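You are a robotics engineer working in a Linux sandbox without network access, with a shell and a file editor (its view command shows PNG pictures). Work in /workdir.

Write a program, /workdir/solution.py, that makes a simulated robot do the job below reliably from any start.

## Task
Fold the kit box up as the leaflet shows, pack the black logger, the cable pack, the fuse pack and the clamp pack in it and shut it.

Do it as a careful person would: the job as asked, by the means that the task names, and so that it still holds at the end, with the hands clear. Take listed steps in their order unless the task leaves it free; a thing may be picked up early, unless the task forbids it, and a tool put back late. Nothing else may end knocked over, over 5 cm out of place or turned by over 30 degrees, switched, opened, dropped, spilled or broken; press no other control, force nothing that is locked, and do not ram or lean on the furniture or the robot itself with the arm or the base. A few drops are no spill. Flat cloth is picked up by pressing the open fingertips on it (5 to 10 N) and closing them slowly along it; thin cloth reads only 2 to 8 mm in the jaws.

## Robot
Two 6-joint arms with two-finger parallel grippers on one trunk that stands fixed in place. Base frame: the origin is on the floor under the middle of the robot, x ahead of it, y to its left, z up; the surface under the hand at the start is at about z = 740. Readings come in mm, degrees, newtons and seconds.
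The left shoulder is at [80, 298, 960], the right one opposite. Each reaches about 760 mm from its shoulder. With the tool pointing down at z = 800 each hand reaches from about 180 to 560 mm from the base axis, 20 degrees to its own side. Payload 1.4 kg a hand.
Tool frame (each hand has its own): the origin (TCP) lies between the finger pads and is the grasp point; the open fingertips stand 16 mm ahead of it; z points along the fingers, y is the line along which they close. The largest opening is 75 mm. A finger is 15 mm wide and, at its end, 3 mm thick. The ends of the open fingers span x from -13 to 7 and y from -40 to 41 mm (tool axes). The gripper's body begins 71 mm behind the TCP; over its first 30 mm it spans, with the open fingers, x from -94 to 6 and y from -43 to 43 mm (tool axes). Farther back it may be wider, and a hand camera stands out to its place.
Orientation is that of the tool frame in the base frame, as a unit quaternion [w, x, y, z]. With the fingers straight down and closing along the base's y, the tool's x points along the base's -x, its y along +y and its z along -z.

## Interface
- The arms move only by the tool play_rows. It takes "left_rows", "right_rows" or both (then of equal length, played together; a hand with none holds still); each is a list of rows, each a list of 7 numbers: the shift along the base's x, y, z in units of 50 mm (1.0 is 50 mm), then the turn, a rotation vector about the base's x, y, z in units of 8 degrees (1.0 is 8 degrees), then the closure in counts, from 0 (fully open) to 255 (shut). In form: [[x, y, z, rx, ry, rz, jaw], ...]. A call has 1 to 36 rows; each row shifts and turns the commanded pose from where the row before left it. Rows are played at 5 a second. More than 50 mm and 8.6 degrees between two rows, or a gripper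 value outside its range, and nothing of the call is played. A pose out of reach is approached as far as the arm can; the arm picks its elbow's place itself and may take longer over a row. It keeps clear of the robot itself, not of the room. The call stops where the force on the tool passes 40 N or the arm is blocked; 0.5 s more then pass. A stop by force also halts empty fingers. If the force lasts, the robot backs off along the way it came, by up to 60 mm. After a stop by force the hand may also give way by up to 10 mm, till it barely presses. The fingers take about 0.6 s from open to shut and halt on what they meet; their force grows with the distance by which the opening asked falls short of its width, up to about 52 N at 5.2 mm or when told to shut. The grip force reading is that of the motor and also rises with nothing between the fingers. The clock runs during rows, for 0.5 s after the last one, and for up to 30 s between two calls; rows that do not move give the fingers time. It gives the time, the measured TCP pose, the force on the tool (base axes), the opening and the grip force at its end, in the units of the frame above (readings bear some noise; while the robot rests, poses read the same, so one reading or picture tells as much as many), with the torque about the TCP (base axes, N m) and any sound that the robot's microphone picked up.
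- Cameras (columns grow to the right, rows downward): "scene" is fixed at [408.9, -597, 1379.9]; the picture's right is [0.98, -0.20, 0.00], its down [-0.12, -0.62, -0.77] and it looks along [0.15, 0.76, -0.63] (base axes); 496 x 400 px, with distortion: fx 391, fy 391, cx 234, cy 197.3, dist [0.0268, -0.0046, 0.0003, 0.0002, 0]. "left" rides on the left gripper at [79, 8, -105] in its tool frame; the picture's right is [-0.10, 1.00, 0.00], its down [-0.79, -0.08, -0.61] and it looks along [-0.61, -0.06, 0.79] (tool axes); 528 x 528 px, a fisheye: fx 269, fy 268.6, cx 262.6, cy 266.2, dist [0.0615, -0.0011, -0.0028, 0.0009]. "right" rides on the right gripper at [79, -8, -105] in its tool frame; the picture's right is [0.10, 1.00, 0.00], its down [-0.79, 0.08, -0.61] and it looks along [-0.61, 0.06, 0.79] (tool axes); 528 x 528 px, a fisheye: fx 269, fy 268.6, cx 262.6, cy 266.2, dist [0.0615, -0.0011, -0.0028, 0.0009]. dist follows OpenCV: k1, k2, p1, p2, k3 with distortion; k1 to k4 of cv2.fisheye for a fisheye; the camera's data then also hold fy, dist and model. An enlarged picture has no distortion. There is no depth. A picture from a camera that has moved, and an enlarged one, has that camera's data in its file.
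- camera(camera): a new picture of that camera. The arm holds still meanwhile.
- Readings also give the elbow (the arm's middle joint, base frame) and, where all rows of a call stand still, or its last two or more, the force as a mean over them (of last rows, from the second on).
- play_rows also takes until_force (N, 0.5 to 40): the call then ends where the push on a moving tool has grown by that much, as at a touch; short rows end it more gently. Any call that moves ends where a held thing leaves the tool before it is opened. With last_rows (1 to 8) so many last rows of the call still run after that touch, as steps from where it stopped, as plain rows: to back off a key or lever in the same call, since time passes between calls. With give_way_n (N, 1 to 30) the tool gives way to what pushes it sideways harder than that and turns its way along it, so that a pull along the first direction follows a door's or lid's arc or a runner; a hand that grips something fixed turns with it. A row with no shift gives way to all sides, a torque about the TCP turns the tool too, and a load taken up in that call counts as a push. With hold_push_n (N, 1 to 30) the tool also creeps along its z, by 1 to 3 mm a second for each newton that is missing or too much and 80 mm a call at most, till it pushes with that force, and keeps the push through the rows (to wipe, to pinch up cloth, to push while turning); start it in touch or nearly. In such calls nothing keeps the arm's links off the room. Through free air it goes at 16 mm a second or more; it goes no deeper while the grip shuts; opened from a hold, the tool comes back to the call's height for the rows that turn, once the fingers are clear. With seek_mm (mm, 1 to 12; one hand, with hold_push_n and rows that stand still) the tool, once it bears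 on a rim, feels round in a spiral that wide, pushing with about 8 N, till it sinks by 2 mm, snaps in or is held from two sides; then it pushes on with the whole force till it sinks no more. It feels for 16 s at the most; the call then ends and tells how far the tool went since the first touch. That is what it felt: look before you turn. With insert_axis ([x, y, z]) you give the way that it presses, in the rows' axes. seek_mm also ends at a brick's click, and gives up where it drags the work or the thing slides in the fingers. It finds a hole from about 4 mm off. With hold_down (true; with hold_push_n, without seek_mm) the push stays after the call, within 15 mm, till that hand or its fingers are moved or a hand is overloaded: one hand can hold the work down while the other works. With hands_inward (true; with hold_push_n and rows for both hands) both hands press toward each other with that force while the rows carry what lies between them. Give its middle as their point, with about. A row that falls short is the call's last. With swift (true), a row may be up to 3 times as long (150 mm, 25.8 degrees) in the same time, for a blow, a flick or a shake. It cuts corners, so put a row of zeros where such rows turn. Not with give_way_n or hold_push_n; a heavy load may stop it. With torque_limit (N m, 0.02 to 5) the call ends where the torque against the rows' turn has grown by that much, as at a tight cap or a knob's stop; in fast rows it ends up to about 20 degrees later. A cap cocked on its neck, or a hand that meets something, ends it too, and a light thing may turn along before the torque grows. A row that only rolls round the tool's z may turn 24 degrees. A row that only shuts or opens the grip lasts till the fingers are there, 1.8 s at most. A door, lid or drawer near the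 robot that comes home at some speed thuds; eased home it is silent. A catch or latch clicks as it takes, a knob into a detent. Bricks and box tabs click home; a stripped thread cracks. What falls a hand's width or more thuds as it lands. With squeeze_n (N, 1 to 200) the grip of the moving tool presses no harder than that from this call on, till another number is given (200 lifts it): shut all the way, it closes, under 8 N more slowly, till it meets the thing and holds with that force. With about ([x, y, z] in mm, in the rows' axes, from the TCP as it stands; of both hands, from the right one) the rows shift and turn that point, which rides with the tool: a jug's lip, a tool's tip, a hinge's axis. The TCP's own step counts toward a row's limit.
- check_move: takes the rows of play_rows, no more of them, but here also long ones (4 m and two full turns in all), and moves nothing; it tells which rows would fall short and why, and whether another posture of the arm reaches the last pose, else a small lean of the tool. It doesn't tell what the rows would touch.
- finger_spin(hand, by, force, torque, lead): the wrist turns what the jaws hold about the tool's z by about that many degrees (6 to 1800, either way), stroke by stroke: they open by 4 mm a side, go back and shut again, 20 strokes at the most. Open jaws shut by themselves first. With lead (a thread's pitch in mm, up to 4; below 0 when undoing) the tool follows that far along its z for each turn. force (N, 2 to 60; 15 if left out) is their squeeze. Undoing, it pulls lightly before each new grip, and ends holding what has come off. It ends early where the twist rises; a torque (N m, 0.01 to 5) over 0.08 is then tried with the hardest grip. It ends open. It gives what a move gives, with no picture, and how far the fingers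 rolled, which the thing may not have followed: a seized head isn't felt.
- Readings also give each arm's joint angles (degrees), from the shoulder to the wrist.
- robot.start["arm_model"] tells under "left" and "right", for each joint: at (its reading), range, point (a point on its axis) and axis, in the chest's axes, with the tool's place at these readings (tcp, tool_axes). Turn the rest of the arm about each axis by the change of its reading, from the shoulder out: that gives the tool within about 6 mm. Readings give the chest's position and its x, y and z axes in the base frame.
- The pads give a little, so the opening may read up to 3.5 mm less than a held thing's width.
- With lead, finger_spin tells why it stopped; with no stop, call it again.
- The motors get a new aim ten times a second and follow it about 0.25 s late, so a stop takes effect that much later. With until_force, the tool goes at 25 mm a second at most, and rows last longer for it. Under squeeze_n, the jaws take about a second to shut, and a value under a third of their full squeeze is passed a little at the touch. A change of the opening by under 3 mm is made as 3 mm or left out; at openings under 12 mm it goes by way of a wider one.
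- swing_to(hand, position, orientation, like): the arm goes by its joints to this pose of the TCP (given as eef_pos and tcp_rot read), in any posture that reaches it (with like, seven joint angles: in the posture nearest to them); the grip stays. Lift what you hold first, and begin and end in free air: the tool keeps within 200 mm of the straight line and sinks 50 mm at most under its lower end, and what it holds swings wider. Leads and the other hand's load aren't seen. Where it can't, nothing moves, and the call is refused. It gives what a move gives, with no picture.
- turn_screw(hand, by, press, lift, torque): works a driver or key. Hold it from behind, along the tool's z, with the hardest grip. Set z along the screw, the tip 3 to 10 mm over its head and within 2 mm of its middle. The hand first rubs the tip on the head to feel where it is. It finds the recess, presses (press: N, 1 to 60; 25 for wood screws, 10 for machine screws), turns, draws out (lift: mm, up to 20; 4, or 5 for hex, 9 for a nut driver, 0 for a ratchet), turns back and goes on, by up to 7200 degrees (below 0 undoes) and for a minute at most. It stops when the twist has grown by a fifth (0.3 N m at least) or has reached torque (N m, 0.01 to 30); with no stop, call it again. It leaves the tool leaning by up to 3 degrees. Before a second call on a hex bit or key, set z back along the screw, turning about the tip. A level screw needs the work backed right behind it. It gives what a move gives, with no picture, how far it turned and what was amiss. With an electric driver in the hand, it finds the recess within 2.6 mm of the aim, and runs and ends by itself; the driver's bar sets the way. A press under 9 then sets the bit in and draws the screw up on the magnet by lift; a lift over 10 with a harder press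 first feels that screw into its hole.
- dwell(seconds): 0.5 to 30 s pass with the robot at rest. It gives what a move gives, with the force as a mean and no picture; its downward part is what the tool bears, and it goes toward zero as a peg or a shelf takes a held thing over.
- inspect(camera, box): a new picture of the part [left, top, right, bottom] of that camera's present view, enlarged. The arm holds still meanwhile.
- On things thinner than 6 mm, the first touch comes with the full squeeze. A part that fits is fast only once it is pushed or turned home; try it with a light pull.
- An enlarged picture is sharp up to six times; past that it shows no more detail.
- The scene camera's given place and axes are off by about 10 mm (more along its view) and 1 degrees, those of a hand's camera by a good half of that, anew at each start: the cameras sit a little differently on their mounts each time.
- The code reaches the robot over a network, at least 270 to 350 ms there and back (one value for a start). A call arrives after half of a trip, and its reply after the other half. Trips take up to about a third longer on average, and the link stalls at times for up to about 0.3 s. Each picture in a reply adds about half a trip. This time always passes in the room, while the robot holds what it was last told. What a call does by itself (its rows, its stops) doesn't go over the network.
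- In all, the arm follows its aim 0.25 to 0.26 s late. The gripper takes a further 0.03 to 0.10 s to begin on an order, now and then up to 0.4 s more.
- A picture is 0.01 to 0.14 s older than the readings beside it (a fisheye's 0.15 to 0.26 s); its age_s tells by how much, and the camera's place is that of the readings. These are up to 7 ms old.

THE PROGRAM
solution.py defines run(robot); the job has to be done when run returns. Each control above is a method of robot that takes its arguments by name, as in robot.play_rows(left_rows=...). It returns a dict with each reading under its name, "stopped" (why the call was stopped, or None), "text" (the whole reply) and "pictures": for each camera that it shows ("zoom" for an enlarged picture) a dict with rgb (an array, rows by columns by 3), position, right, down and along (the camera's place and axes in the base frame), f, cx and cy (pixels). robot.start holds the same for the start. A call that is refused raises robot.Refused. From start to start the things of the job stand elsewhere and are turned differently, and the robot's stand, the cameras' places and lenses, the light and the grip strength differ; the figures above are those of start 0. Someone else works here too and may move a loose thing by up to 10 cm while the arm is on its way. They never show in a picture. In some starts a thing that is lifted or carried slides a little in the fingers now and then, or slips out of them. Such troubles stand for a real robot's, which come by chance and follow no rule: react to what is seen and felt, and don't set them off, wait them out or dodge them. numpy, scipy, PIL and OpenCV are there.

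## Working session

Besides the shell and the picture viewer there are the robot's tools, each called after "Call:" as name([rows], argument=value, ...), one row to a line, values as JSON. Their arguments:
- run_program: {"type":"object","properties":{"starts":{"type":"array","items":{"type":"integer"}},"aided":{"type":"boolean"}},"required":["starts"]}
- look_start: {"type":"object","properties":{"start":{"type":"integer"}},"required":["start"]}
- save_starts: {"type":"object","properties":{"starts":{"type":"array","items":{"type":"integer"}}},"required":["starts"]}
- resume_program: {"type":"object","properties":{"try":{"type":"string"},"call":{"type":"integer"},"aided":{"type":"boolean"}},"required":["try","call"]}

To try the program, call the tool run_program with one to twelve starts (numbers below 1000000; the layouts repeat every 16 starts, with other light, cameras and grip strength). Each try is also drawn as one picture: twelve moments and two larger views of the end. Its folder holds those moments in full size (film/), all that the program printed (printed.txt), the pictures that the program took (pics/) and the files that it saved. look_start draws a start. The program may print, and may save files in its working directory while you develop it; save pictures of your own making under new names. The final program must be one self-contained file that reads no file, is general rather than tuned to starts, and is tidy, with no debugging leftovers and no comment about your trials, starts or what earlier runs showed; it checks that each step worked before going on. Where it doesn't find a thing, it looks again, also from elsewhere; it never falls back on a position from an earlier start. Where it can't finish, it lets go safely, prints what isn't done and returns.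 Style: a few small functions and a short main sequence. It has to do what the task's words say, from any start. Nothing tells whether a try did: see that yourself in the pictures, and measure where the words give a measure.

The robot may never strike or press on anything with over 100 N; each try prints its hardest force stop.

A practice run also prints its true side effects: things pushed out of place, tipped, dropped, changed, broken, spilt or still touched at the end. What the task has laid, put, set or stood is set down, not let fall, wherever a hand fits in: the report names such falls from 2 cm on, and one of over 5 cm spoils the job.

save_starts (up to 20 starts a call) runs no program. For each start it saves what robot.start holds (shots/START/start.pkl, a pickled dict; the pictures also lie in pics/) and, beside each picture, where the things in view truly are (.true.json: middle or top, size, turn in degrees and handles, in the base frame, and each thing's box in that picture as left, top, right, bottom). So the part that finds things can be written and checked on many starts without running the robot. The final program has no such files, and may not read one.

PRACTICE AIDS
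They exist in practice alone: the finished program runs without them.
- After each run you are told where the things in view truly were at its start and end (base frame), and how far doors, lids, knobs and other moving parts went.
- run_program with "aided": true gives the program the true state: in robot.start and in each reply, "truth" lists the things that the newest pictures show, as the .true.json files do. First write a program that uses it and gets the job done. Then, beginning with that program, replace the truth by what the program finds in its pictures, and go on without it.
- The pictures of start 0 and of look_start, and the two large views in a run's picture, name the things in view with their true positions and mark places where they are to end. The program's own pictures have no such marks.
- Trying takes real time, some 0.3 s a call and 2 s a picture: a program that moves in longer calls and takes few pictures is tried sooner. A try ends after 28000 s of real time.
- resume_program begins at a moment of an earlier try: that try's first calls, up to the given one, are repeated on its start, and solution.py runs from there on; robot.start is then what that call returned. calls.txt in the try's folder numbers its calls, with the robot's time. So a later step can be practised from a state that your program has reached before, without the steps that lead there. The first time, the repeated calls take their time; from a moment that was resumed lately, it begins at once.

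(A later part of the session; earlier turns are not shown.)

```bash
cd /workdir && cat fold.py table.py
```

```text
# ---------------------------------------------------------------- sides and ears

def swing(box, grip, crease, angles):
    """Frames of a grip that rides on a panel while its crease bends."""
    return [box.bent({crease: a}).frames()[crease] @ grip for a in angles]


class SideCrease:
    """A side's crease as the left hand meets it. Angles count up from the flat side."""

    DEPTH = 49.4

    def __init__(self, box, s):
        self.origin, self.out, self.home = box.at(91.4 * s, 30, CARD), box.way(s, 0, 0), box.way(0, 1, 0)

    def way(self, angle):
        return self.out * cos(angle) + Z * sin(angle)

    def jaws(self, point, steep, lean, offset):
        """Jaws across the crease, the hand standing at the angle `steep`, their middle `offset` outward of a point."""
        return tool(self.origin + point + self.way(steep - 90) * offset,
                    -self.way(steep) * cos(lean) - self.home * sin(lean), self.home, (6, 0, 0))


def lift_ear(body, box, s):
    """Lift a front ear from the table: one finger stands on the card while the other takes the ear's end along."""
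    foot = vec(111 * s, 77, CARD - 1)

    def pose(lean, angle, width=66):
        return box.pose @ turn_about(foot, X * angle) @ tool(foot, vec(sin(lean), 0, -cos(lean)), -X, (5, -width / 2, 0))

    lean = easiest(body.arms["left"], (0, 10, -7, 20, -13, 28), lambda a: [pose(a, t) for t in (-4, 20, 40, 58)])
    go(body, "left", raised(pose(lean, -4, OPEN), 10), OPEN)
    stops = [Stop(pose(lean, -4, w), w, -Z * 3) for w in (OPEN, OPEN, 70, 65, 65)]
    body.move({"left": stops + [Stop(pose(lean, -4), push=-Z * force) for force in (8, 13, 16)]}, step=4)
    stops = [Stop(pose(lean, a), 0, -Z * 16) for a in np.r_[-4, -4, -4, -3:4, steps(5, 58, 4)]]
    body.move({"left": stops}, rest=2, squeeze_n=11)
    check_grip(body, "left", 45, "ear")
    body.move({"left": [Stop(pose(lean, 58, 70), 70)] * 2 + [Stop(backed(pose(lean, 58, 70), 40))]})
    box.angles["front ear", s] = 28


def twist_side(body, box, s):
    """Start a side by turning it at its lifted ear."""
    side = ("side", s)
    grips = [tool(vec(117 * s, 112, 4), vec(0, -sin(a), -cos(a)), Y, (6, 0, 0)) for a in (20, 30)]
    grip = easiest(body.arms["left"], grips, lambda g: swing(box, g, side, (0, 20, 40, 54)))
    start = box.frames()[side] @ grip
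    go(body, "left", backed(start, 30), 66)
    body.move({"left": [Stop(start), Stop(start, push=-Z * 3)]}, step=10)
    body.move({"left": [Stop(start, 0, -Z * 3)]}, rest=4, squeeze_n=30)
    check_grip(body, "left", 30, "ear")
    body.move({"left": [Stop(T, push=-Z * 3) for T in swing(box, grip, side, steps(0, 54))]}, rest=2)
    back = swing(box, grip, side, steps(54, 25, 7))
    body.move({"left": [Stop(T) for T in back] + [Stop(back[-1], 66)] * 2 + [Stop(backed(back[-1], 50))]})
    box.angles[side] = 24


def lever_side(body, box, s):
    """Take a started side nearly upright, with one finger in its crease and the other at its edge."""
    crease = SideCrease(box, s)

    def pose(lean, steep, width=46):
        return crease.jaws(-crease.out * 2.4, steep, lean, width / 2)

    lean, top = easiest(body.arms["left"], [(a, t) for t in (145, 135) for a in (10, 25, 35)],
                        lambda o: [pose(o[0], t) for t in (90, 120, o[1])])
    go(body, "left", raised(pose(lean, 90, 62), 8), 62)
    stops = [Stop(pose(lean, 90, 62), push=-Z * force) for force in (0, 6, 12)]
    stops += [Stop(pose(lean, a), 0, -Z * 12) for a in np.r_[90, 90, steps(90, top)]]
    body.move({"left": stops}, rest=2, squeeze_n=15)
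    loose = body.arms["left"].width + 6
    back = [Stop(raised(pose(lean, top - a), a / 10), loose, -Z * force) for a, force in ((0, 6), (8, 2), (16, 0), (30, 0))]
    free = raised(pose(lean, top - 30, 66), 5)
    body.move({"left": back + [Stop(free, 66)] * 2 + [Stop(backed(free, 50))]})
    box.angles["side", s] = 42


def overbend_side(body, box, s, top):
    """Draw a side upright between the jaws, then bend it well past upright."""
    crease, start = SideCrease(box, s), min(box.angles["side", s], 65)
    deep = min(crease.DEPTH * sin(start) - 6, 0.55 * crease.DEPTH)

    def stop(lean, angle, clear=0):
        steep = max(angle, 90)
        width = deep * sin(steep - angle) / cos(steep - angle) + CARD + 2 * clear
        edge = crease.way(angle) * crease.DEPTH + (crease.way(angle - 90) - Z) * CARD / 2
        pose = crease.jaws(edge - crease.way(steep) * deep, steep, lean, clear - width / 2)
        return Stop(pose, width if angle < 88 else 0, -Z * np.interp(angle, (start, 90, top), (0, 2, 8)))

    lean = easiest(body.arms["left"], (10, 20, 30), lambda a: [stop(a, t).pose for t in (start, 90, 115, 135)])
    ready = stop(lean, start, 16)
    go(body, "left", ready.pose, ready.jaw)
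    body.move({"left": [stop(lean, a) for a in np.r_[start, steps(start, 90, 8)]]}, rest=2, squeeze_n=200)
    check_grip(body, "left", 1, "side")
    body.move({"left": [stop(lean, a) for a in steps(90, top)]}, rest=3)
    back = [stop(lean, a) for a in steps(top, 90, 7)]
    body.move({"left": back + [Stop(back[-1].pose, 36)] * 2 + [Stop(backed(back[-1].pose, 50))]})
    box.angles.update({("side", s): 84, ("front ear", s): 0, ("back ear", s): -8})


def ear_grip(body, box, hand, ear):
    """The easiest way to take an ear from above: its strain, the grip and the ear's angle to begin at."""
    s, out = ear[1], PANELS[ear][1]
    upright, spot = box.bent({("side", s): 88}), X * s * 128 + out * 121 + Z * CARD / 2
    options = [(tool(spot, -X * s, out * c), max(a, box.angles[ear])) for a in (5, 20, 35) for c in (-1, 1)]
    return min(((strain(body.arms[hand], swing(upright, grip, ear, (first, 90, 125, 162))), grip, first)
                for grip, first in options), key=lambda option: option[0])


def turn_ear(body, box, hand, ear):
    """Take an ear by its faces and roll it in, well past square."""
    _, grip, first = ear_grip(body, box, hand, ear)
    upright = box.bent({("side", ear[1]): 88})
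    poses = swing(upright, grip, ear, steps(first, 166, 7))
    start = poses[0].copy()
    start[:2, 3] = box.at(*grip[:3, 3], ear)[:2]
    go(body, hand, start, 44, box.headroom())
    stops = [Stop(blend(start, poses[0], t), 44 * (1 - t)) for t in (0.3, 0.6, 1, 1, 1)]
    body.move({hand: stops + [Stop(T) for T in poses]}, turn=8, rest=3, squeeze_n=200)
    check_grip(body, hand, 1, "ear")
    back = swing(upright, grip, ear, steps(166, 90, 7))
    body.move({hand: [Stop(T) for T in back] + [Stop(back[-1], 30)] * 2 + [Stop(raised(back[-1], 50))]}, turn=8, rest=0)
    box.angles[ear] = 86


# ---------------------------------------------------------------- the front wall

def hold_side(body, box):
    """Keep the box still and its near side upright with the right hand."""
    def pose(angle):
        spot = box.bent({("side", NEAR): angle}).at(-118, -25, CARD / 2, ("side", NEAR)) * [1, 1, 0] + Z * (TABLE + 11)
        return tool(spot, box.way(0, sin(30), -cos(30)), box.way(0, -1, 0))

    go(body, "right", pose(box.angles["side", NEAR]), 40)
    body.move({"right": [Stop(pose(a), w) for a, w in ((82, 26), (88, 12), (91, 0))]}, rest=4, squeeze_n=200)
    check_grip(body, "right", 1, "side")
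    box.angles["side", NEAR] = 90
    return pose(91)


def front_stop(box, y, z, tilt, width, finger, push=(0, 0)):
    """Jaws across the front wall with the tip of the inner (-1) or outer (1) finger at (y, z)."""
    return Stop(placed(box, (0, y, z), (0, -sin(tilt), -cos(tilt)), -X, (0, finger * width / 2, 0)), width, box.way(0, *push))


def raise_front(body, box, held):
    """Tip the box by its held side, slip a finger under its front edge and push the front wall up."""
    def stop(angle, radius, force=4):
        return front_stop(box, 86.5 + radius * cos(angle), 5 + radius * sin(angle), 35, 70, 1,
                          (-force, force * cos(angle) / 4))

    def tip(angle, force=0):
        return Stop(turn_about(box.at(0, -341, 0), box.way(angle, 0, 0)) @ held, push=-Z * force)

    body.move({"right": [tip(a) for a in (0, 1, 2, 3, 3.6)]})
    go(body, "left", stop(0, 125).pose, 70)
    body.move({"left": [stop(0, r, 0) for r in (110, 100, 93, 88)]})
    body.move({"right": [tip(2), tip(1, 3.6), tip(0, 9), tip(0, 18)],
               "left": [stop(a, 88, f) for a, f in ((0, 1), (2, 2), (4, 3), (6, 4))]})
    body.move({"left": [stop(a, 88) for a in steps(8, 86, 6)]})
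    body.move({"left": [stop(a, 90, 0) for a in (80, 65, 50)] + [Stop(raised(stop(35, 115).pose, 70))]})
    box.angles.update(front=42, top=2, inner=5)


def roll_front(body, box):
    """Roll the inner wall over the ears and down into the box, with the outer finger behind the front wall."""
    if box.angles["top"] + box.angles["inner"] < 30:
        lead = [(170, 62, 0, 0), (130, 70, 0, 0), (107, 84, 10, 20), (87, 90, 20, 50), (72, 87, 25, 68), (68, 85, 25, 68),
                (68, 85, 25, 68), (59, 75, 25, 62)]
    else:
        lead = [(125, 92, 45, 70), (45, 92, 45, 70), (49, 75, 37, 62)]
    down = [(54, 65, 25, 56), (53, 55, 25, 51), (54, 42, 18, 46), (57, 28, 9, 40), (60, 16, 0, 36), (60, 8, 0, 36)]
    go(body, "left", front_stop(box, *lead[0], -1).pose, lead[0][3], 130)
    stops = [front_stop(box, *p, -1, (-3, 0)) for p in lead[1:]] + [front_stop(box, *p, -1, (0, -5)) for p in down]
    body.move({"left": stops + [front_stop(box, 66, 8, 0, 36, -1, (0, -2))]}, step=6, turn=4)
    body.grip("left", 24, 16, 0)
    if not 6 < body.arms["left"].width < 12:
        box.angles.update(front=51, top=53, inner=53)
        raise Trouble("the inner wall did not roll in")
    box.angles.update({"front": 90, "top": 75, "inner": 105, ("side", FAR): 89})


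def squeeze_front(body, box):
    """Squeeze the double wall higher up and rock it inward, so that its tabs start in their slots."""
    def stop(lean, force, width=0):
        return Stop(placed(box, (0, 83, 19), (0, sin(lean), -cos(lean)), -X), width, -Z * force)

    body.move({"left": [Stop(body.arms["left"].place(), 24)] * 2 + [stop(0, 0, 24)] * 3})
    body.move({"left": [stop(0, 1)] * 7 + [stop(0, 8), stop(4, 8), stop(8, 8)]}, rest=2, squeeze_n=25)
    body.move({"left": [stop(3, 1)]})
    let_go(body, "left")


def bear_on_front(body, box, lean, force):
    pose = placed(box, (0, 82 + lean / 10, 53), (0, -sin(lean), -cos(lean)), Y, (lean / 5, 0, 0))
    go(body, "left", raised(pose, 10), 70)
    body.move({"left": [Stop(pose, push=-Z * f) for f in np.linspace(0, force, 5)]}, step=4, rest=3)


def press_front(body, box):
    """Press the tabs home from above."""
    bear_on_front(body, box, 0, 26)
    lift_off(body, "left")


# ---------------------------------------------------------------- the lid

def holding(box, force=0, tilt=0):
    """The left hand on the double front wall, with the box's back end tipped up by `tilt`."""
    return Stop(placed(tipped(box, tilt), (0, 83, 20), -Z, -X), push=-Z * force)


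def tipped(box, angle):
    return Box(turn_about(box.at(0, 88, 0), box.way(-angle, 0, 0)) @ box.pose, box.angles)


def take_hold(body, box):
    go(body, "left", holding(box).pose, 44)
    body.move({"left": [Stop(holding(box).pose, 0)]}, rest=6, squeeze_n=30)
    check_grip(body, "left", 6, "double wall")


def carry(body, box, goal):
    """Slide the held box to a new place."""
    body.move({"left": [holding(box), holding(Box(goal)), holding(Box(goal), 10)]}, step=12, turn=4, rest=2)
    box.pose = goal


def release(body, box):
    here = holding(box)
    body.move({"left": [here] * 3 + [Stop(here.pose, 44)] * 2 + [Stop(raised(here.pose, 70))]})


def by_flap(box, back, lid, flap=0, lean=15):
    grip = tool(vec(0, -320, CARD / 2), vec(sin(lean), cos(lean), 0), -X)
    return Stop(box.bent({"back": back, "lid": lid, "flap": flap}).frames()["flap"] @ grip)


def raise_lid(body, box):
    """Tip the box so that the lid stands clear of the table, take its flap and swing it up."""
    body.move({"left": [holding(box, tilt=a) for a in steps(0, 22, 3)]})
    start = by_flap(tipped(box, 22), -3, box.angles["lid"]).pose
    body.move({"right": way_to(body, "right", backed(start, 50), 70) + [Stop(start)]}, step=40, turn=8)
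    body.move({"right": [Stop(start, 0)]}, rest=4, squeeze_n=200)
    check_grip(body, "right", 1, "flap")
    goal = on_table(385, min(90, box.pose[1, 3]))
    way = [(Box(blend(box.pose, goal, t)), 22 - 22 * t, 35 * t) for t in np.linspace(0, 1, 11)]
    box.pose = goal
    body.move({"left": [holding(moved, tilt=tilt) for moved, tilt, _ in way] + [holding(box, 12)],
               "right": [by_flap(tipped(moved, tilt), 0, lid) for moved, tilt, lid in way]})
    body.move({"right": [by_flap(box, 0, a) for a in np.r_[steps(35, 108, 7), steps(108, 55, 10)]]})
    let_go(body, "right", 60)
    box.angles["lid"] = 45


def raise_back(body, box, top):
    """Tip the box, lay the fingers under its back wall and push that upright by its top corner."""
    def stop(tilt, angle, force=0):
        wall = tipped(box, tilt).bent({"back": angle})
        steep = np.interp(tilt + angle, (16, 100), (27, 92))
        along = box.way(sin(15), cos(15) * cos(steep), -cos(15) * sin(steep))
        pose = tool(wall.at(0, -136, -10, "back"), along, box.way(-1, 0, 0), (0, 0, -24))
        return Stop(pose, 0, wall.way(0, 0, force, "back"))

    start, angles = stop(16, -10).pose, np.linspace(0, top, 15)
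    body.move({"right": way_to(body, "right", backed(start, 270), 0, 230)}, step=45, turn=8)
    body.move({"left": [holding(box, tilt=a) for a in steps(0, 16, 3)]})
    body.move({"right": [Stop(backed(start, d)) for d in (60, 30, 10, 0)]})
    for part in np.split(angles, 3):
        tilts = np.interp(part, (10, 55), (16, 0))
        stops = [stop(t, a, min(6, 2 + a / 3)) for t, a in zip(tilts, part)]
        against = [Stop(holding(box, tilt=t).pose, push=-s.push * [0.5, 0.5, 0] - Z * 4) for t, s in zip(tilts, stops)]
        body.move({"right": stops, "left": against}, rest=2)
    body.move({"right": [stop(0, a) for a in steps(top - 15, 30, 15)] + [Stop(backed(stop(0, 30).pose, 130))],
               "left": [holding(box, 12)]})
    park(body, "right")
    box.angles.update(back=0.45 * top, lid=45)


def free_back(body, box):
    """Turn the back ears in again: one that stands out keeps the back wall down."""
    bear_on_front(body, box, 30, 14)
    for s in (FAR, NEAR):
        turn_ear(body, box, "right", ("back ear", s))
    park(body, "right", height=250)
    lift_off(body, "left")


def turn_wing(body, box, s):
    """Take a wing by its faces from the flap's end, roll it nearly flat onto the lid and hold it there to set."""
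    wing, grip = ("wing", s), tool(vec(117 * s, -266, CARD / 2), vec(-s * sin(22), cos(22), 0), -X * s)

    def pose(angle, slope=30):
        return box.bent({"back": slope, "lid": slope, wing: angle}).frames()[wing] @ grip

    first, spot = max(0, box.angles[wing]), box.frames()[wing] @ grip
    start, end = frame(spot[:3, 3], blend(spot, pose(first), 0.4)[:3, :3]), pose(92, 35)
    body.move({"right": way_to(body, "right", backed(start, 50), OPEN, 260) + [Stop(backed(start, d)) for d in (20, 6, 0)]},
              step=40, turn=8)
    body.move({"right": [Stop(pose(first), 24)] + [Stop(pose(first))] * 2 + [Stop(pose(first), 0)]}, step=15, rest=4, squeeze_n=200)
    check_grip(body, "right", 1, "wing")
    body.move({"right": [Stop(pose(a)) for a in steps(first + 7, 172, 7)]}, turn=8, rest=3)
    body.wait(15)
    stops = [Stop(pose(a)) for a in steps(172, 105, 7)] + [Stop(end)] + [Stop(end, 24)] * 2
    body.move({"right": stops + [Stop(backed(end, 70))]}, turn=8, rest=0)
    box.angles.update({"back": 35, "lid": 40, wing: 90})


def turn_flap(body, box):
    """Take the flap by its faces and bend it well past square while lowering the lid."""
    first = [box.angles[c] for c in ("back", "lid", "flap")]
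    start = by_flap(box, *first).pose
    body.move({"right": way_to(body, "right", backed(start, 60), OPEN, 290) + [Stop(start)]}, step=40, turn=8)
    body.move({"right": [Stop(start, 0)]}, rest=4, squeeze_n=200)
    check_grip(body, "right", 1, "flap")
    body.move({"right": [by_flap(box, *a) for a in np.linspace(first, (8, 2, 146), 20)]}, rest=2)
    body.wait(15)
    stops = [by_flap(box, *a) for a in np.linspace((8, 2, 146), (10, 35, 80), 8)]
    body.move({"right": stops + [Stop(stops[-1].pose, OPEN)] * 2 + [Stop(raised(backed(stops[-1].pose, 40), 60))]})
    box.angles.update(back=15, lid=35, flap=82)


# ---------------------------------------------------------------- shutting

def astride(box, rear, front, push=(0, 0), spare=0):
    """Open jaws with their fingertips on two points, one each side of a crease of the lid."""
    outward = box.way(1, 0, 0)
    along = unit(np.cross(front - rear, outward)) * cos(12) + outward * sin(12)
    return Stop(tool((rear + front) / 2, along, -outward), np.linalg.norm(front - rear) + spare, box.way(0, *push))


def on_lid(box, back, lid, reach):
    return box.bent({"back": back, "lid": lid}).at(0, -135.5 - reach, 0, "lid")


def lower_lid(body, box):
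    """Push the back wall upright against the left hand, then roll over its top till the wings are in the box."""
    def raising(back):
        finger = on_lid(box, back, 45, np.interp(back, (50, 90), (12, 20)))
        return astride(box, finger - 30 * box.way(0, sin(25), cos(25)), finger, (np.interp(back, (first, 90), (0, 4)), 0))

    def lowering(lid, push):
        return astride(box, box.at(0, -87, 38), on_lid(box, 90, lid, np.interp(lid, (45, 60), (20, 52))), push)

    first, block = box.angles["back"], placed(box, (0, 90, 32), (0.15, -sin(50), -cos(50)), -X)
    go(body, "left", backed(block, 8), 0)
    start = raising(first).pose
    body.move({"right": way_to(body, "right", backed(start, 130), 30, 200) + [Stop(backed(start, d)) for d in (30, 10)]},
              step=40, turn=8)
    body.move({"right": [raising(a) for a in steps(first, 90, 4)], "left": [Stop(block, push=box.way(0, -3, 0))]}, rest=2)
    body.move({"right": [lowering(a, (4, 0)) for a in steps(45, 60, 1.5)] + [lowering(60, (0, 0))] * 2}, rest=2)


def tuck_flap(body, box):
    """Bend the flap in between the left fingers, lead it down behind the front wall and press the lid home."""
    def guiding(lid, flap, spare=0):
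        face = box.bent({"back": 90, "lid": lid, "flap": flap}).at(0, -321, 0, "flap")
        return astride(box, on_lid(box, 90, lid, 138), face, (0, -1), spare)

    def pressing(height, force):
        return astride(box, box.at(0, 44, height), box.at(0, 70, height + 2), (0, -force))

    ready = guiding(66, 80, 14)
    above = backed(ready.pose, 45)
    body.move({"left": [Stop(backed(body.arms["left"].place(), 70)), Stop(frame(box.way(0, 60, 0)) @ above, 70), Stop(above)]})
    body.move({"left": [ready] + [guiding(*a) for a in np.linspace((66, 80), (70, 112), 5)]}, step=8, rest=3)
    body.move({"left": [guiding(*a) for a in np.linspace((70, 112), (80, 106), 7)]}, rest=2)
    body.move({"left": [pressing(*a) for a in ((68, 2), (60, 3), (52, 5), (48, 8), (48, 10))]}, step=5, turn=5, rest=2)
    body.wait(15)
    let_go(body, "right", OPEN)
    body.move({"left": [pressing(*a) for a in ((48, 6), (49, 2), (52, 0), (60, 0), (120, 0))]})
    park(body, "right", height=150)
    box.angles.update(back=88, lid=92, flap=86)


# ---------------------------------------------------------------- the table and the packs

CELL = 3
XS, YS = np.arange(90, 760, CELL), np.arange(-520, 640, CELL)
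SIZES = {"fuse pack": vec(50, 35, 17), "clamp pack": vec(60, 40, 18),
         "cable pack": vec(75, 45, 18), "black logger": vec(70, 40, 18)}
CORNERS = np.array([(x, y, z) for z in (0, 1) for x, y in ((-0.5, -0.5), (0.5, -0.5), (0.5, 0.5), (-0.5, 0.5))])


def block(length, width):
    return np.ones((int(length / CELL) | 1, int(width / CELL) | 1), "u1")


def cover(*shapes):
    """The cells of the table's map that lie under these sets of points."""
    mask = np.zeros((len(XS), len(YS)), "u1")
    for points in shapes:
        cells = (np.reshape(points, (-1, 3))[:, 1::-1] - [YS[0], XS[0]]) / CELL
        cv2.fillConvexPoly(mask, cv2.convexHull(np.round(cells).astype("i4")), 1)
    return mask


def distances(point):
    return np.hypot(XS[:, None] - point[0], YS - point[1])


def closed(image, size):
    return cv2.morphologyEx(image, cv2.MORPH_CLOSE, np.ones((size | 1,) * 2, "u1"))


def colour_shares(rgb):
    return rgb / (rgb.sum(-1, keepdims=True) + 0.1)


def tint(name, rgb, cell):
    """How surely each cell of a top view has this pack's colour, from 0 to 1."""
    shade, shares = rgb.max(-1) / (closed(rgb.max(-1), 36 // cell) + 0.01), colour_shares(rgb)
    red, green, blue = np.moveaxis(shares, -1, 0)
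    grey = 0.1 - np.ptp(shares, axis=-1)
    margin = {"fuse pack": np.minimum(green - blue - 0.165, red - green + 0.05),
              "clamp pack": np.minimum(green - red - 0.08, green - blue - 0.02),
              "cable pack": np.minimum(blue - red - 0.12, blue - green - 0.04),
              "black logger": np.minimum(0.15 - shade / 4, grey), "grey": grey}[name]
    return closed(np.clip(0.5 + margin / 0.08, 0, 1), 8 // cell)


class Table:
    """A map of the table: its near edge, how far to the left it surely goes, what else lies on it, and the packs."""

    def __init__(self, body, shots):
        views = [top_view(body, shot, XS, YS) for shot in shots]
        stack = np.ma.array([rgb for rgb, _ in views], mask=[np.dstack([~seen] * 3) for _, seen in views])
        rgb = np.ma.median(stack, 0).filled(0).astype("f4")
        light = np.ma.array(rgb.mean(2), mask=(card_votes(rgb) > 0) | (abs(YS - 60) > 350))
        profile = np.ma.median(light, 1).filled(1)
        self.edge = XS[3 + np.argmax((profile[6:] - profile[:-6]) * (XS[3:-3] < 420))]
        coloured = (rgb[..., 2] > 1.25 * rgb[..., 0]) | (rgb.max(2) < 0.3)
        large = cv2.morphologyEx(cv2.dilate(coloured.astype("u1"), block(9, 9)), cv2.MORPH_OPEN, block(105, 105))
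        reach = np.min([distances(arm.points[0]) for arm in body.arms.values()], 0)
        self.free = (cv2.dilate(large, block(15, 15)) == 0) & (XS > self.edge + 3)[:, None] & (reach < 680)
        self.packs = {name: self.spots(body, name, shots)[0] for name in SIZES}
        self.side = max(480, *(pose[1, 3] + 75 for pose in self.packs.values()))

    def spots(self, body, name, shots):
        """Rough places where a pack may lie: the patches of its colour and size, the likeliest first."""
        views = [top_view(body, shot, XS, YS, 9) for shot in shots]
        colour = sum(tint(name, rgb, CELL) * seen for rgb, seen in views) / (sum(seen for _, seen in views) + 0.01)
        colour = (colour * self.free).astype("f4")
        score = cv2.GaussianBlur(colour, (0, 0), 18 / CELL) - 1.5 * cv2.GaussianBlur(colour, (0, 0), 50 / CELL)
        peaks = np.argwhere((score == cv2.dilate(score, block(120, 120))) & (score >= 0.6 * score.max()))
        return [frame((XS[i], YS[j], TABLE)) for i, j in sorted(peaks, key=lambda peak: -score[tuple(peak)])[:3]]


def corners(name, pose):
    return apply(pose, CORNERS * SIZES[name])


def fit_pack(body, name, shot, near, reach=45):
    """Frame of the pack that lies near this one, and how well the picture bears it out (1 at best).

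    The logger shows by its dark rim on the table, but by its grey top against card."""
    span, top = np.arange(-reach - 60, reach + 61), near[2, 3] + SIZES[name][2]
    rgb, seen = top_view(body, shot, near[0, 3] + span, near[1, 3] + span, top - TABLE)
    coloured = np.mean(np.ptp(colour_shares(rgb[reach:-reach, reach:-reach]), axis=-1) > 0.13) > 0.38
    cue = "grey" if name == "black logger" and coloured else name
    votes, eye = ((2 * tint(cue, rgb, 1) - 1) * seen).astype("f4"), body.eye(shot)[:3, 3]

    def template(pose):
        def drawn(points):
            points = eye + (points - eye) * (top - eye[2]) / (points[:, 2:] - eye[2]) - pose[:3, 3]
            outline = cv2.convexHull(np.round((points[:, 1::-1] + 60) * 8).astype("i4"))
            return cv2.fillConvexPoly(np.zeros((121, 121), "f4"), outline, 1, shift=3)

        shape = drawn(corners(name, pose)[4 * (cue == "grey"):])
        label = drawn(apply(pose, CORNERS[4:] * (SIZES[name] - [7, 7, 0]))) * (cue == "black logger")
        return 2 * shape - cv2.dilate(shape, np.ones((11, 11), "u1")) - label

    def match(pose):
        shape = template(pose)
        score = cv2.matchTemplate(votes, shape, cv2.TM_CCORR)
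        i, j = np.unravel_index(score.argmax(), score.shape)
        return score[i, j], score[i, j] / abs(shape).sum(), frame(near[:3, 3] + (i - reach, j - reach, 0), pose[:3, :3])

    pose = near
    for turns in (range(-90, 90, 6), range(-6, 7)):
        _, quality, pose = max((match(pose @ frame(R=rot(Z * a))) for a in turns), key=lambda m: m[0])
    return pose, quality
```

```bash
cd /workdir && cat box.py cal.py dbg.py mk.py lq.sh lg.sh
```

```text
# ---------------------------------------------------------------- the box

CARD = 3.0
NEAR, FAR = -1, 1


def both_halves(half):
    return half + [(-x, y) for x, y in half[::-1]]


def panel_table():
    """For each panel: its parent, the way out from its crease, the crease's distance, its outline."""
    panels = {
        "base": (None, Y, 0, both_halves([(91.4, 86.5), (91.4, -86.5)])),
        "front": ("base", Y, 86.5, both_halves([(93.1, 135.6), (93.1, 86.5)])),
        "top": ("front", Y, 135.6, both_halves([(89.2, 142.5), (93.1, 135.6)])),
        "inner": ("top", Y, 142.5, both_halves([(32, 189.9), (35, 193.2), (65, 193.2), (68, 189.9), (86.1, 189.9),
                                                (89, 142.5)])),
        "back": ("base", -Y, 86.5, both_halves([(92, -86.5), (92, -135.5)])),
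        "lid": ("back", -Y, 135.5, both_halves([(88, -135.5), (88, -298.6)])),
        "flap": ("lid", -Y, 298.6, both_halves([(83.2, -298.6), (70.7, -341.2)]))}
    for s in (NEAR, FAR):
        for name, parent, out, crease, outline in (
                ("side", "base", X * s, 91.4, [(91.4, 84.3), (140.8, 84.3), (140.8, -84.3), (91.4, -84.3)]),
                ("front ear", ("side", s), Y, 83.2, [(95, 143.9), (128.8, 143.9), (139, 123.7), (139, 83.2), (95, 83.2)]),
                ("back ear", ("side", s), -Y, 83.2,
                 [(95.3, -83.2), (139.1, -83.2), (139.1, -120.6), (129.3, -140), (95.3, -140)]),
                ("wing", "lid", X * s, 87, [(87, -142.3), (96, -144), (104, -149.7), (114.4, -162), (128.6, -186.9),
                                            (128.6, -277.5), (87, -293.8)])):
            panels[name, s] = (parent, out, crease, [(x * s, y) for x, y in outline][::s])
    return panels


PANELS = panel_table()


def rim(outline):
    """Points round an outline on both faces of the card, and a millimetre along the rim from each."""
    corners, points = np.array(outline, float), []
    for a, b in zip(corners, np.roll(corners, -1, 0)):
        n = int(np.linalg.norm(b - a) / 7) + 1
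        points += [(p, p + unit(b - a)) for p in a + np.outer((np.arange(n) + 0.5) / n, b - a)]
    points = np.array(points)
    return np.stack([np.dstack([points, np.full(points.shape[:2], z)]) for z in (0, CARD)], 1)


RIMS = {name: rim(panel[3]) for name, panel in PANELS.items()}
CUTS = np.cumsum([len(r) for r in RIMS.values()])[:-1]


class Box:
    """Where the box stands and how far each crease is bent.

    Its own x runs away from the robot and its y toward the front wall. Points are named by
    where they lie on the flat blank."""

    def __init__(self, pose, angles=None):
        self.pose = pose
        self.angles = dict(angles or dict.fromkeys(PANELS, 0.0))

    def bent(self, angles):
        return Box(self.pose, {**self.angles, **angles})

    def frames(self):
        frames = {None: self.pose}
        for name, (parent, out, crease, _) in PANELS.items():
            axis = vec(out[1], -out[0], 0)
            frames[name] = frames[parent] @ turn_about(out * crease + Z * CARD / 2, axis * self.angles[name])
        return frames

    def at(self, x, y, z, panel="base"):
        return apply(self.frames()[panel], (x, y, z))

    def way(self, x, y, z, panel="base"):
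        return self.frames()[panel][:3, :3] @ vec(x, y, z)

    def rims(self):
        frames = self.frames()
        return np.concatenate([apply(frames[name], RIMS[name]) for name in PANELS])

    def headroom(self):
        """The height at which a hand passes over the box."""
        return max(110, self.rims()[..., 2].max() - TABLE + 45)

    def changed(self, x, creases):
        return Box(self.pose @ nudge(x), {**self.angles, **{c: self.angles[c] + d for c, d in zip(creases, x[6:])}})


def silhouette(pixels, shape, scale=1.0):
    mask = np.zeros(shape, "u1")
    for part in np.split(np.round(pixels[:, :, 0] * scale * 8).astype("i4"), CUTS):
        for face in (0, 1):
            cv2.fillPoly(mask, [np.ascontiguousarray(part[:, face])], 1, shift=3)
    return mask


def card_votes(rgb):
    """1 for bare card, -1 for what is plainly something else, 0 where it is too dark to tell."""
    red, green, blue = np.moveaxis(rgb, -1, 0)
    brown = ((red - blue) > 0.11 * rgb.sum(-1)) & (red > green) & (blue > 0.3 * red)
    return np.where(brown, 1.0 * (red > 0.2), -1.0 * (rgb.max(-1) > 0.33)).astype("f4")


def covered(shot, eye, box):
    """A picture's votes for card, and the model's silhouette, both at half size."""
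    if "votes" not in shot:
        shot["votes"] = cv2.resize(card_votes(balanced(shot)), None, fx=0.5, fy=0.5, interpolation=cv2.INTER_AREA)
    pixels = project(shot, apply(inverse(eye), box.rims())) - 0.5
    return shot["votes"], silhouette(pixels, shot["votes"].shape, 0.5)


def overlap(views, box):
    return sum(float(np.multiply(*covered(shot, eye, box)).sum()) for shot, eye in views)


def agreement(views, box):
    """The share of the card in and round the model that the model accounts for. Packs may lie on its floor."""
    explained, card = 0, 100
    for shot, eye in views:
        votes, mask = covered(shot, eye, box)
        floor = project(shot, apply(inverse(eye), box.rims()[:CUTS[0], 1, 0])) / 2
        votes = np.where(cv2.fillPoly(0 * mask, [floor.astype("i4")], 1), abs(votes), votes)
        explained += (votes * mask).sum()
        card += (votes.clip(0) * cv2.dilate(mask, np.ones((41, 41), "u1"))).sum()
    return explained / card


def edge_misses(shot, pixels, reach):
    """For the model's silhouette: which rim points make it, their normals, and how far off the real edge lies."""
    rgb = balanced(shot)
    brown, light = cv2.GaussianBlur(rgb[..., 0] - rgb[..., 2], (0, 0), 0.7), rgb.mean(2)
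    mask, along = silhouette(pixels, light.shape).astype("f4"), pixels[:, 0, 1] - pixels[:, 0, 0]
    out = along[:, ::-1] * [1, -1] / (np.linalg.norm(along, axis=1)[:, None] + 1e-9)
    middle = pixels[:, :, 0].mean(1)
    out *= np.sign(sample(mask, middle - 7 * out) - sample(mask, middle + 7 * out) + 1e-3)[:, None]
    i, face = np.arange(len(out)), (((pixels[:, 1, 0] - pixels[:, 0, 0]) * out).sum(1) > 0).astype(int)
    xy = pixels[i, face, 0]
    edge = in_lens(shot, xy) & (sample(mask, xy + 2 * out) + sample(mask, xy + 6 * out) < 0.5)
    edge &= (sample(mask, xy - 4 * out) > 0.5) & (np.linalg.norm(along, axis=1) > 0.15)
    s = np.arange(-reach - 4, reach + 4.1, 0.5)
    line = xy[:, None] + s[:, None] * out[:, None]
    profile = sample(brown, line)
    drop = (profile[:, 6:-10] - profile[:, 10:-6]) * (sample(light, line)[:, 16:] > 0.4)
    k = drop[:, 1:-1].argmax(1) + 1
    a, b, c = drop[i, k - 1], drop[i, k], drop[i, k + 1]
    miss = s[8:-8][k] + 0.25 * np.clip((a - c) / (a - 2 * b + c - 1e-9), -1, 1)
    use = edge & (b > 0.06)
    return (i[use], face[use], 0), out[use], miss[use], int(edge.sum())


def fit_edges(views, box, creases, doubt, reaches):
    """Fit the box's place and these creases to its edges. `doubt` is how far each may be off.

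    Gives the box, the number of rim points that met an edge and of those in view, and the covariance."""
    total, prior = np.zeros(len(doubt)), np.diag(1 / np.asarray(doubt, float) ** 2)
    for reach in np.repeat(reaches, 2):
        rims = [box.changed(x, creases).rims() for x in np.vstack([0 * total, 0.02 * np.eye(len(total))])]
        J, misses, in_view = [], [], 0
        for shot, eye in views:
            pixels = project(shot, apply(inverse(eye), np.array(rims)))
            index, out, miss, count = edge_misses(shot, pixels[0], reach)
            J.append(np.stack([((p[index] - pixels[0][index]) * out).sum(1) / 0.02 for p in pixels[1:]], 1))
            misses.append(miss)
            in_view += count
        J, misses, x = np.vstack(J), np.concatenate(misses), 0 * total
        for _ in range(6):
            w = 1 / (1 + ((misses - J @ x) * 4 / reach) ** 2) ** 2
            x = np.linalg.solve(J.T @ (J * w[:, None]) + prior, J.T @ (w * misses) - prior @ total)
        box, total = box.changed(x, creases), total + x
    good = abs(misses - J @ x) < 1.2
    return box, int(good.sum()), in_view, np.linalg.inv(J[good].T @ J[good] / 0.4 ** 2 + prior)


def search(views, box, ranges, shifts):
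    """Bring the model near to what the pictures show by trying out places and angles."""
    def score(b):
        return overlap(views, b) - 0.5 * sum(abs(b.angles[c] - expected[c]) for c in ranges)

    def bends(name):
        """The box with this crease at each angle, and again with the next crease making up for it."""
        child = next((c for c in ranges if PANELS[c][0] == name and (PANELS[c][1] == PANELS[name][1]).all()), None)
        for angle in steps(*ranges[name], 4):
            yield box.bent({name: angle})
            if child:
                yield box.bent({name: angle, child: np.clip(box.angles[child] + box.angles[name] - angle, *ranges[child])})

    expected = box.angles
    for size in shifts:
        for axis in np.eye(6)[[0, 1, 5, 0, 1]] * [1, 1, 1, 1, 1, 0.35]:
            box = max((box.changed(axis * d, ()) for d in np.linspace(-size, size, 9)), key=score)
        for name in ranges:
            box = max(bends(name), key=score)
    return box


def track(body, box, shots, ranges, enough):
    """Update the box from pictures if the model agrees with them well `enough`.

    `ranges` bounds the creases that may have moved much."""
    views, fits = [(shot, body.eye(shot)) for shot in shots], []
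    creases = [c for c in PANELS if c in ranges or abs(box.angles[c]) > 2]
    doubt = [50, 50, 0.3, 0.1, 0.1, 20] + [10 if c in ranges else 3 for c in creases]
    for shifts in ((0, 16, 8, 3), (40, 20, 6, 3), (120, 60, 15, 4)):
        found = fit_edges(views, search(views, box, ranges, shifts), creases, doubt, (10, 6, 4))[0]
        fits.append((agreement(views, found), found))
        if fits[-1][0] > 0.97:
            break
    share, found = max(fits, key=lambda fit: fit[0])
    if share > enough:
        box.pose = levelled(found.pose)
        box.angles.update({c: found.angles[c] for c in creases if c in ranges or c in ("back", "lid")})
    return share > enough


def find_blank(body, shots):
    """Rough place of the flat blank, from its brown shape on the table."""
    cell = 5
    xs, ys = np.arange(0, 900, cell), np.arange(-600, 700, cell)
    votes = np.zeros((len(xs), len(ys)), "f4")
    for shot in shots:
        rgb, inside = top_view(body, shot, xs, ys)
        votes += card_votes(rgb) * inside
    best = (-np.inf,)
    for yaw in range(-180, 180, 3):
        shape = silhouette(Box(frame(R=rot(Z * yaw))).rims()[..., 1::-1] / cell + 75, (151, 151))
        score = cv2.filter2D(votes, -1, shape.astype("f4"), borderType=cv2.BORDER_CONSTANT)
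        i, j = np.unravel_index(score.argmax(), score.shape)
        best = max(best, (score[i, j], xs[i], ys[j], yaw))
    return Box(frame((best[1], best[2], TABLE), rot(Z * best[3])))


# ---------------------------------------------------------------- calibration

FINGERTIPS = np.array([[6.5, -39.6, 0], [6.5, 39.6, 0]])


def brightest(shots):
    """Each pixel at its brightest. Only the gripper stays dark."""
    return np.max([balanced(s).mean(2) for s in shots], 0)


def fingertips(shots, mount):
    """Pixels of the two open fingertips."""
    gray, found = brightest(shots), []
    for x0, y0 in project(shots[0], apply(inverse(mount), FINGERTIPS)).astype(int) - 35:
        part = gray[y0:y0 + 85, x0:x0 + 70]
        level = (np.percentile(part[-12:], 10) + np.median(part[:30])) / 2
        dark = cv2.resize(part, None, fx=4, fy=4, interpolation=cv2.INTER_CUBIC) < level
        labels = cv2.connectedComponents(dark.astype("u1"))[1]
        rows, columns = np.nonzero(labels == np.bincount(labels[-1][labels[-1] > 0]).argmax())
        found.append([x0 + (columns[rows < rows.min() + 8].mean() + 0.5) / 4 - 0.5, y0 + rows.min() / 4 - 0.5])
    return np.array(found)


def whitening(seen, spread):
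    """Weights for the miss of a camera's frame, from the spread of the blank's fit and the arm's own scatter."""
    J = np.stack([gap(np.eye(4), inverse(seen) @ nudge(0.01 * e) @ seen) for e in np.eye(6)], 1) / 0.01
    return np.linalg.cholesky(np.linalg.inv(J @ spread @ J.T + np.diag([1.0] * 3 + [0.2 ** 2] * 3))).T


def calibrate(body, shots, blank):
    """Fit joint offsets, camera mounts and the blank's place to pictures of the blank."""
    arms = [body.arms[h] for h in HANDS]
    tips = [fingertips([s for s in shots if s["hand"] == a.name], a.mount) for a in arms]
    lens = [next(s for s in shots if s["hand"] == a.name) for a in arms]
    views = [s for s in shots if s["count"] > 60]
    whiten = [whitening(s["seen"], s["spread"]) for s in views]
    prior = np.r_[np.tile([1, 2, 2, 3, 3, 3, 6, 6, 6, 0.6, 0.6, 0.6], 2), 1e3, 1e3, 1, 1e3]

    def place(x):
        return blank @ nudge(np.r_[x[24:27], 0, 0, x[27]])

    def misses(x):
        mounts = [a.mount @ nudge(x[12 * i + 6:]) for i, a in enumerate(arms)]
        out = [x / prior]
        for i in (0, 1):
            out.append((project(lens[i], apply(inverse(mounts[i]), FINGERTIPS)) - tips[i]).ravel() / 0.4)
        for shot, W in zip(views, whiten):
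            i = HANDS.index(shot["hand"])
            eye = arms[i].forward(shot["q"] + x[12 * i:12 * i + 6]) @ mounts[i]
            out.append(W @ gap(np.eye(4), inverse(place(x) @ shot["seen"]) @ eye))
        return np.concatenate(out)

    x = minimise(misses, np.zeros(28))
    for i, arm in enumerate(arms):
        arm.offsets, arm.mount = x[12 * i:12 * i + 6], arm.mount @ nudge(x[12 * i + 6:])
    return place(x)


def side_of(hand):
    return 1 if hand == "left" else -1


def parked(hand):
    return tool(vec(290, 270 * side_of(hand), 950), -Z, -X)


def tour(body, hand):
    """Pictures from postures that turn each of the arm's joints both ways."""
    s, shots = side_of(hand), []
    for x, y, height, forward, sideways, roll in (
            (330, 130, 130, 0, 0, 75), (400, 20, 110, 25, 15, 20), (480, 100, 130, 30, -20, -50),
            (460, 200, 100, 5, 20, 40), (330, 210, 150, -10, -20, -70), (360, 60, 90, 15, -25, -20),
            (380, 280, 170, 15, 10, 0)):
        place = vec(x, y * s, TABLE + height)
        d = place - body.arms[hand].points[0]
        R = rot(Z * np.degrees(np.arctan2(d[1], d[0]))) @ rot((sideways * s, -forward, 0)) @ rot(Z * roll * s) @ DOWN
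        body.move({hand: [Stop(frame(place, R), free=True)]}, step=45, turn=8, rest=2)
        shots.append(body.picture(hand))
    body.move({hand: [Stop(parked(hand), free=True)]}, step=45, turn=8, rest=2)
    return shots + [body.picture(hand)]


def survey(body):
    """Look at the table from many sides, find the blank and the packs, and calibrate both arms on the blank."""
    shots = [dict(body.robot.start["pictures"][h], hand=h, q=body.arms[h].q) for h in HANDS]
    for hand in HANDS:
        body.resync(hand)
    body.move({h: [Stop(parked(h), OPEN)] for h in HANDS})
    for hand in HANDS:
        shots += tour(body, hand)
        gripper = brightest([s for s in shots if s["hand"] == hand]) < 0.42
        body.arms[hand].blind = cv2.dilate(gripper.astype("u1"), np.ones((9, 9), "u1"))
    box = find_blank(body, shots)
    for shot in shots:
        eye = body.eye(shot)
        found, shot["count"], _, shot["spread"] = fit_edges([(shot, eye)], box, (), [30] * 3 + [6] * 3, (30, 18, 10, 5, 3))
        shot["seen"] = inverse(found.pose) @ eye
    if sum(shot["count"] > 60 for shot in shots) < 8:
        raise Trouble("the flat box was not found")
    box.pose = calibrate(body, shots, box.pose)
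    return box, Table(body, shots)


import sys, pickle, base64, zlib, traceback, functools, time
np.set_printoptions(precision=1, suppress=True, linewidth=220)
class G: watch=('lower_lid',); was={}; stage=''; depth=0; body=None; box=None; table=None; log=None; fits=[]; stop=None
def log(*a):
    if G.log is None: G.log=open('log.txt','a',buffering=1)
    print(*a,file=G.log)
class Spy:
    def __init__(s, robot, n=0):
        s.told=set(); s.robot=robot; s.start=robot.start; s.Refused=robot.Refused; s.n=n; s.truth={}; s.note(robot.start); s.aided='truth' in robot.start
    def note(s,r):
        for t in r.get('truth',[]) or []: s.truth[t['name'].replace('kit box ','')]=dict(t,n=s.n)
    def __getattr__(s,k):
        f=getattr(s.robot,k)
        def g(**kw):
            try: r=f(**kw)
            except s.Refused as e:
                log(s.n,'REFUSED',k,kw.get('hand',''),str(e)[:110]); raise
            if k=='check_move':
                if 'short' in r['text'] and 'CM' not in s.told or 'short by' in r['text']: s.told.add('CM'); G.log.write('CM:'+r['text'][20:90].replace('\n',' ')+' ')
                s.n+=1; return r
            s.n+=1; s.note(r)
            odd=[l[:150] for l in r['text'].split('\n') if l.strip() and not l.startswith(('left_','right_','clock','chest','taken','stops so far','left joints allow','right joints allow')) and l[:22] not in s.told and 'times; it has' not in l]
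            s.told|={l[:22] for l in odd if not any(w in l for w in ('short','click','sound','stop','hear','lean','reach'))}
            if odd: log('   TEXT',s.n,odd)
            return r
        return g
def dump(o):
    if isinstance(o,dict): return {k:dump(v) for k,v in o.items() if k not in ('robot','reply')}
    if type(o).__name__ in ('Body','Arm','Box','Table'): return ('OBJ',type(o).__name__,dump(o.__dict__))
    return o
def undump(o):
    if isinstance(o,dict): return {k:undump(v) for k,v in o.items()}
    if isinstance(o,tuple) and len(o)==3 and isinstance(o[0],str) and o[0]=='OBJ':
        c=globals()[o[1]]; x=c.__new__(c); x.__dict__.update(undump(o[2])); return x
    return o
def checkpoint():
    b=G.body
    open('ck_%04d.pkz'%b.robot.n,'wb').write(zlib.compress(pickle.dumps((b.robot.n,b.reply['clock'],G.stage,dump(b),dump(G.box),dump(G.table)))))
TRUE={'front':'front wall','top':'wall top','inner':'inner wall','back':'back wall','lid':'lid','flap':'lid flap'}
for _s,_n in ((-1,'right'),(1,'left')):
    for _a,_b in (('side','side'),('front ear','front ear'),('back ear','back ear'),('wing','lid wing')): TRUE[_a,_s]=_n+' '+_b
def short(c): return c if isinstance(c,str) else ''.join(w[0] for w in c[0].split())+'-+'[c[1]>0]
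SHOWN={'lay':[],'sides':['side','front ear'],'ears':['side','front ear','back ear'],'front':['front','top','inner','side','front ear'],'lid':['back','lid','flap','wing','back ear','top'],'pack':['back','lid'],'shut':['back','lid','flap','wing','top']}
def state(model=True):
    box=G.box; T=G.body.robot.truth; k=T.get('kit box'); n=G.body.robot.n
    t=lambda c:(lambda e:'?' if e is None else '%.0f%s'%(e['now'],'' if e['n']>=n-1 else '~'))(T.get(TRUE[c]))
    s='(%.0f %.0f %.0f)'%(*box.pose[:2,3],yaw_of(box.pose)) if model else ''
    if k: s+='/(%.0f %.0f %.0f%s)'%(*k['centre'][:2],(k['yaw']+360)%360-180,' t%d'%k['tilt'] if k['tilt'] else '')
    now={c:(box.angles[c],T.get(TRUE[c],{'now':0})['now']) for c in TRUE}
    cs=[c for c in TRUE if (c if isinstance(c,str) else c[0]) in SHOWN.get(G.stage,[]) and abs(np.subtract(now[c],G.was.get(c,(0,0)))).max()>2.5]
    G.was.update({c:now[c] for c in cs})
    return s+' '+' '.join('%s=%s%s'%(short(c),'%.0f'%box.angles[c] if model else '','/'+t(c) if k else '') for c in cs)
def packs_true(name):
    t=G.body.robot.truth.get(name)
    return t and '/(%.0f %.0f %.0f y%.0f t%.0f)%s'%(*t['centre'],t['yaw'],t['tilt'],'' if t['n']>=G.body.robot.n-1 else '~')
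def wrap(name,after=None):
    f=globals()[name]
    @functools.wraps(f)
    def g(*a,**k):
        if G.body is None: return f(*a,**k)
        n=G.body.robot.n; args=' '.join(short(x) if isinstance(x,tuple) and isinstance(x[0],str) else str(x) for x in a if isinstance(x,(str,int)) or isinstance(x,tuple) and isinstance(x[0],str))
        try: r=f(*a,**k)
        except Trouble as e:
            log(n,name,args,'TROUBLE','w%.0f/%.0f'%tuple(G.body.arms[h].width for h in HANDS)); raise
        log(n,name,args,after(r,*a,**k) if after else '')
        return r
    globals()[name]=g
def peek(*a,**k):
    if not G.body.robot.aided: return ''
    G.body.robot.camera(camera='scene'); return state(False)
def after_look(r,*a,**k):
    s=state()+' a'+','.join('%.0f'%(100*f) for f in G.fits); G.fits=[]; checkpoint(); return s
_agr=agreement
def agreement(views,box):
    r=_agr(views,box); G.fits.append(r); return r
_track=track
def small(shot): return {**{k:v for k,v in shot.items() if k not in ('rgb','votes','seen','spread')},'png':cv2.imencode('.png',shot['rgb'])[1]}
def track(body,box,shots,ranges=None,*a):
    if G.body is not None: pickle.dump(([(small(s),body.eye(s)) for s in shots],dump(box),ranges,dict(body.robot.truth),body.robot.n),open('tr_%04d.pkl'%body.robot.n,'wb'))
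    return _track(body,box,shots,ranges,*a)
_fitp=fit_pack
def fit_pack(body,name,shot,near,*a):
    p,q=_fitp(body,name,shot,near,*a)
    if G.body is not None:
        pickle.dump((small(shot),name,near,dump(body),body.robot.truth.get(name)),open('fp_%04d.pkl'%body.robot.n,'wb'))
        log(body.robot.n,'  see',name[:5],shot['hand'][0],'(%.0f %.0f y%.0f) q%.2f'%(*p[:2,3],yaw_of(p),q),packs_true(name) or '')
    return p,q
_grip=check_grip
def check_grip(body,hand,least,what):
    if G.body is not None: G.log.write('w%.1f '%body.arms[hand].width)
    _grip(body,hand,least,what)
for _n in 'drag lift_ear twist_side lever_side overbend_side turn_ear hold_side raise_front press_front raise_lid raise_back turn_wing turn_flap roll_lid_home set_aside'.split():
    if _n in globals(): wrap(_n)
for _n in 'roll_front squeeze_front lower_lid tuck_flap'.split():
    if _n in globals(): wrap(_n,peek)
wrap('look',after_look)
def _cb(r,*a):
    s='a'+','.join('%.0f'%(100*f) for f in G.fits); G.fits=[]; return s
wrap('check_box',_cb)
wrap('best_grasp',lambda r,*a:'c%s'%r[0])
_mv=Body.move
def _move(self,ways,*a,**k):
    _mv(self,ways,*a,**k)
    if sys._getframe(1).f_code.co_name in G.watch:
        for h,s in ways.items(): G.log.write('%s%s '%(h[0],str(np.round(gap(s[-1].pose,self.arms[h].pose())[:3]).astype(int)).replace(' ',',').replace(',,',',').replace('[,','[')))
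Body.move=_move
_wd=withdraw
def withdraw(body):
    log(body.robot.n,'WITHDRAW',str(sys.exc_info()[1])[:70]); _wd(body)
wrap('pick_up',lambda r,body,box,hand,g,pose:'%s w%.1f jaw%d tilt%.0f'%(g.name[:5],body.arms[hand].width,g.jaw,np.degrees(np.arccos(-g.grip[2,2]))))
NAMES=dict(zip(('lay','sides','ears','front','lid','pack','shut'),STAGES.values()))
def restore(robot):
    n,_,G.stage,b,x,t=min((pickle.loads(zlib.decompress(base64.b64decode(s))) for s in STATES),key=lambda s:abs(s[1]-robot.start['clock'])+abs(undump(s[3]).arms['left'].q-np.array(robot.start['left_joint angles'])[[0,1,3,4,5,6]]).sum())
    G.body,G.box,G.table=undump(b),undump(x),undump(t); n=globals().get('CALL',n); G.body.robot=Spy(robot,n); G.body.reply=robot.start; G.body.__dict__.setdefault('adrift',set())
    log('resumed',n,G.stage); return G.body,G.box,G.table
def stages(first,last='shut'):
    names=list(NAMES)
    for G.stage in names[names.index(first):names.index(last)+1]:
        log('==',G.stage,'call',G.body.robot.n,'t%.0f'%G.body.reply['clock']); checkpoint()
        NAMES[G.stage](G.body,G.box,G.table)
def run(robot):
    try:
        if STATES: restore(robot)
        else:
            body=Body(Spy(robot)); G.box,G.table=survey(body); G.body=body; G.stage='lay'
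            log('edge',G.table.edge,state(),'off',*[a.offsets for a in body.arms.values()],*['%s(%.0f %.0f)'%(n[:3],*p[:2,3]) for n,p in G.table.packs.items()])
        if 'experiment' in globals(): experiment(G.body,G.box,G.table)
        else: stages(G.stage,LAST)
        print('DONE',G.stage,G.body.robot.n)
    except (Trouble,robot.Refused) as why:
        log('STOPPED',why); print('STOPPED',G.stage,why)
        if G.body: withdraw(G.body)
    except Exception:
        log(traceback.format_exc()); print('CRASH',traceback.format_exc()[-400:])
def tell(h,tag=''):
    b=G.body; a=b.arms[h]; T=inverse(G.box.pose)@a.pose()
    return '%s %s(%.0f %.0f %.0f) w%.1f F(%.0f %.0f %.0f)'%(tag,h[0],*T[:3,3],a.width,*(vec(*b.reply[h+'_contact_force'])@G.box.pose[:3,:3]))
def both(cam='right'):
    G.body.robot.camera(camera=cam); return peek()
"""mk.py final | mk.py LAST [exp.py] [ck files...]"""
import sys,base64,zlib,pickle,os
s=''.join(open(p).read() for p in 'core.py box.py cal.py table.py act.py fold.py pack.py main.py'.split())
if sys.argv[1]!='final':
    s+=open('dbg.py').read()+'LAST=%r\n'%sys.argv[1]
    for a in sys.argv[2:]:
        if a.endswith('.py'): s+=open(a).read()
    s+='\nSTATES=%r\n'%[base64.b64encode(open(a,'rb').read()).decode() for a in sys.argv[2:] if a.endswith('.pkz')]
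open('solution.py','w').write(s); compile(s,'s','exec')
#!/bin/bash
# lq.sh dir from to : terse log (no poses for uneventful looks)
W=400 ./lg.sh "$@" | sed -E 's#look \([-0-9 ]+\)/\(([-0-9 t]+)\)#L(\1)#g; s/ a9[789]//g; s/(left|right) hand out of reach, row [0-9]+ \(row [0-9]+: the arm would /\1 /g; s/; the comman[^|]*//g; s/stopped in row [0-9]+ //g; s/[0-9]+ REFUSED swing_to (left|right) it found no way there; nothing moved/REF/g; s/WITHDRAW[^|]*/WD/g; s/; short by ([0-9]+)[^]]*/ \1/g; s/ TEXT//g; s#/\(([-0-9]+ [-0-9]+) 7[45][0-9] (y[-0-9]+) t0\)#/(\1 \2)#g; s/w[0-9]\.[0-9] //g' | tr '\n' '|' | sed -E 's/\|+/|/g; s/ +/ /g; s/\|==/\n==/g'; echo
#!/bin/bash
# lg.sh dir [from-call] [to-call]: compact log
d=${1:-$(ls -d runs/* | tail -1)}
awk -v n=${2:-0} -v m=${3:-99999} '{ for(i=1;i<=3;i++) if ($i ~ /^[0-9]+$/) { c=$i+0; break } if (c>=n && c<=m) print }' $d/log.txt | sed -E 's/\(the readings are.*//; s/approached as far as the arm can: //; s/; the commanded pose.*//; s/the force on the tool passed its limit/force/; s/  +/ /g; s/ $//' | awk '{ if (length($0)<40 && $0 !~ /^==/) printf "%s|", $0; else print }' | cut -c1-${W:-300}
```

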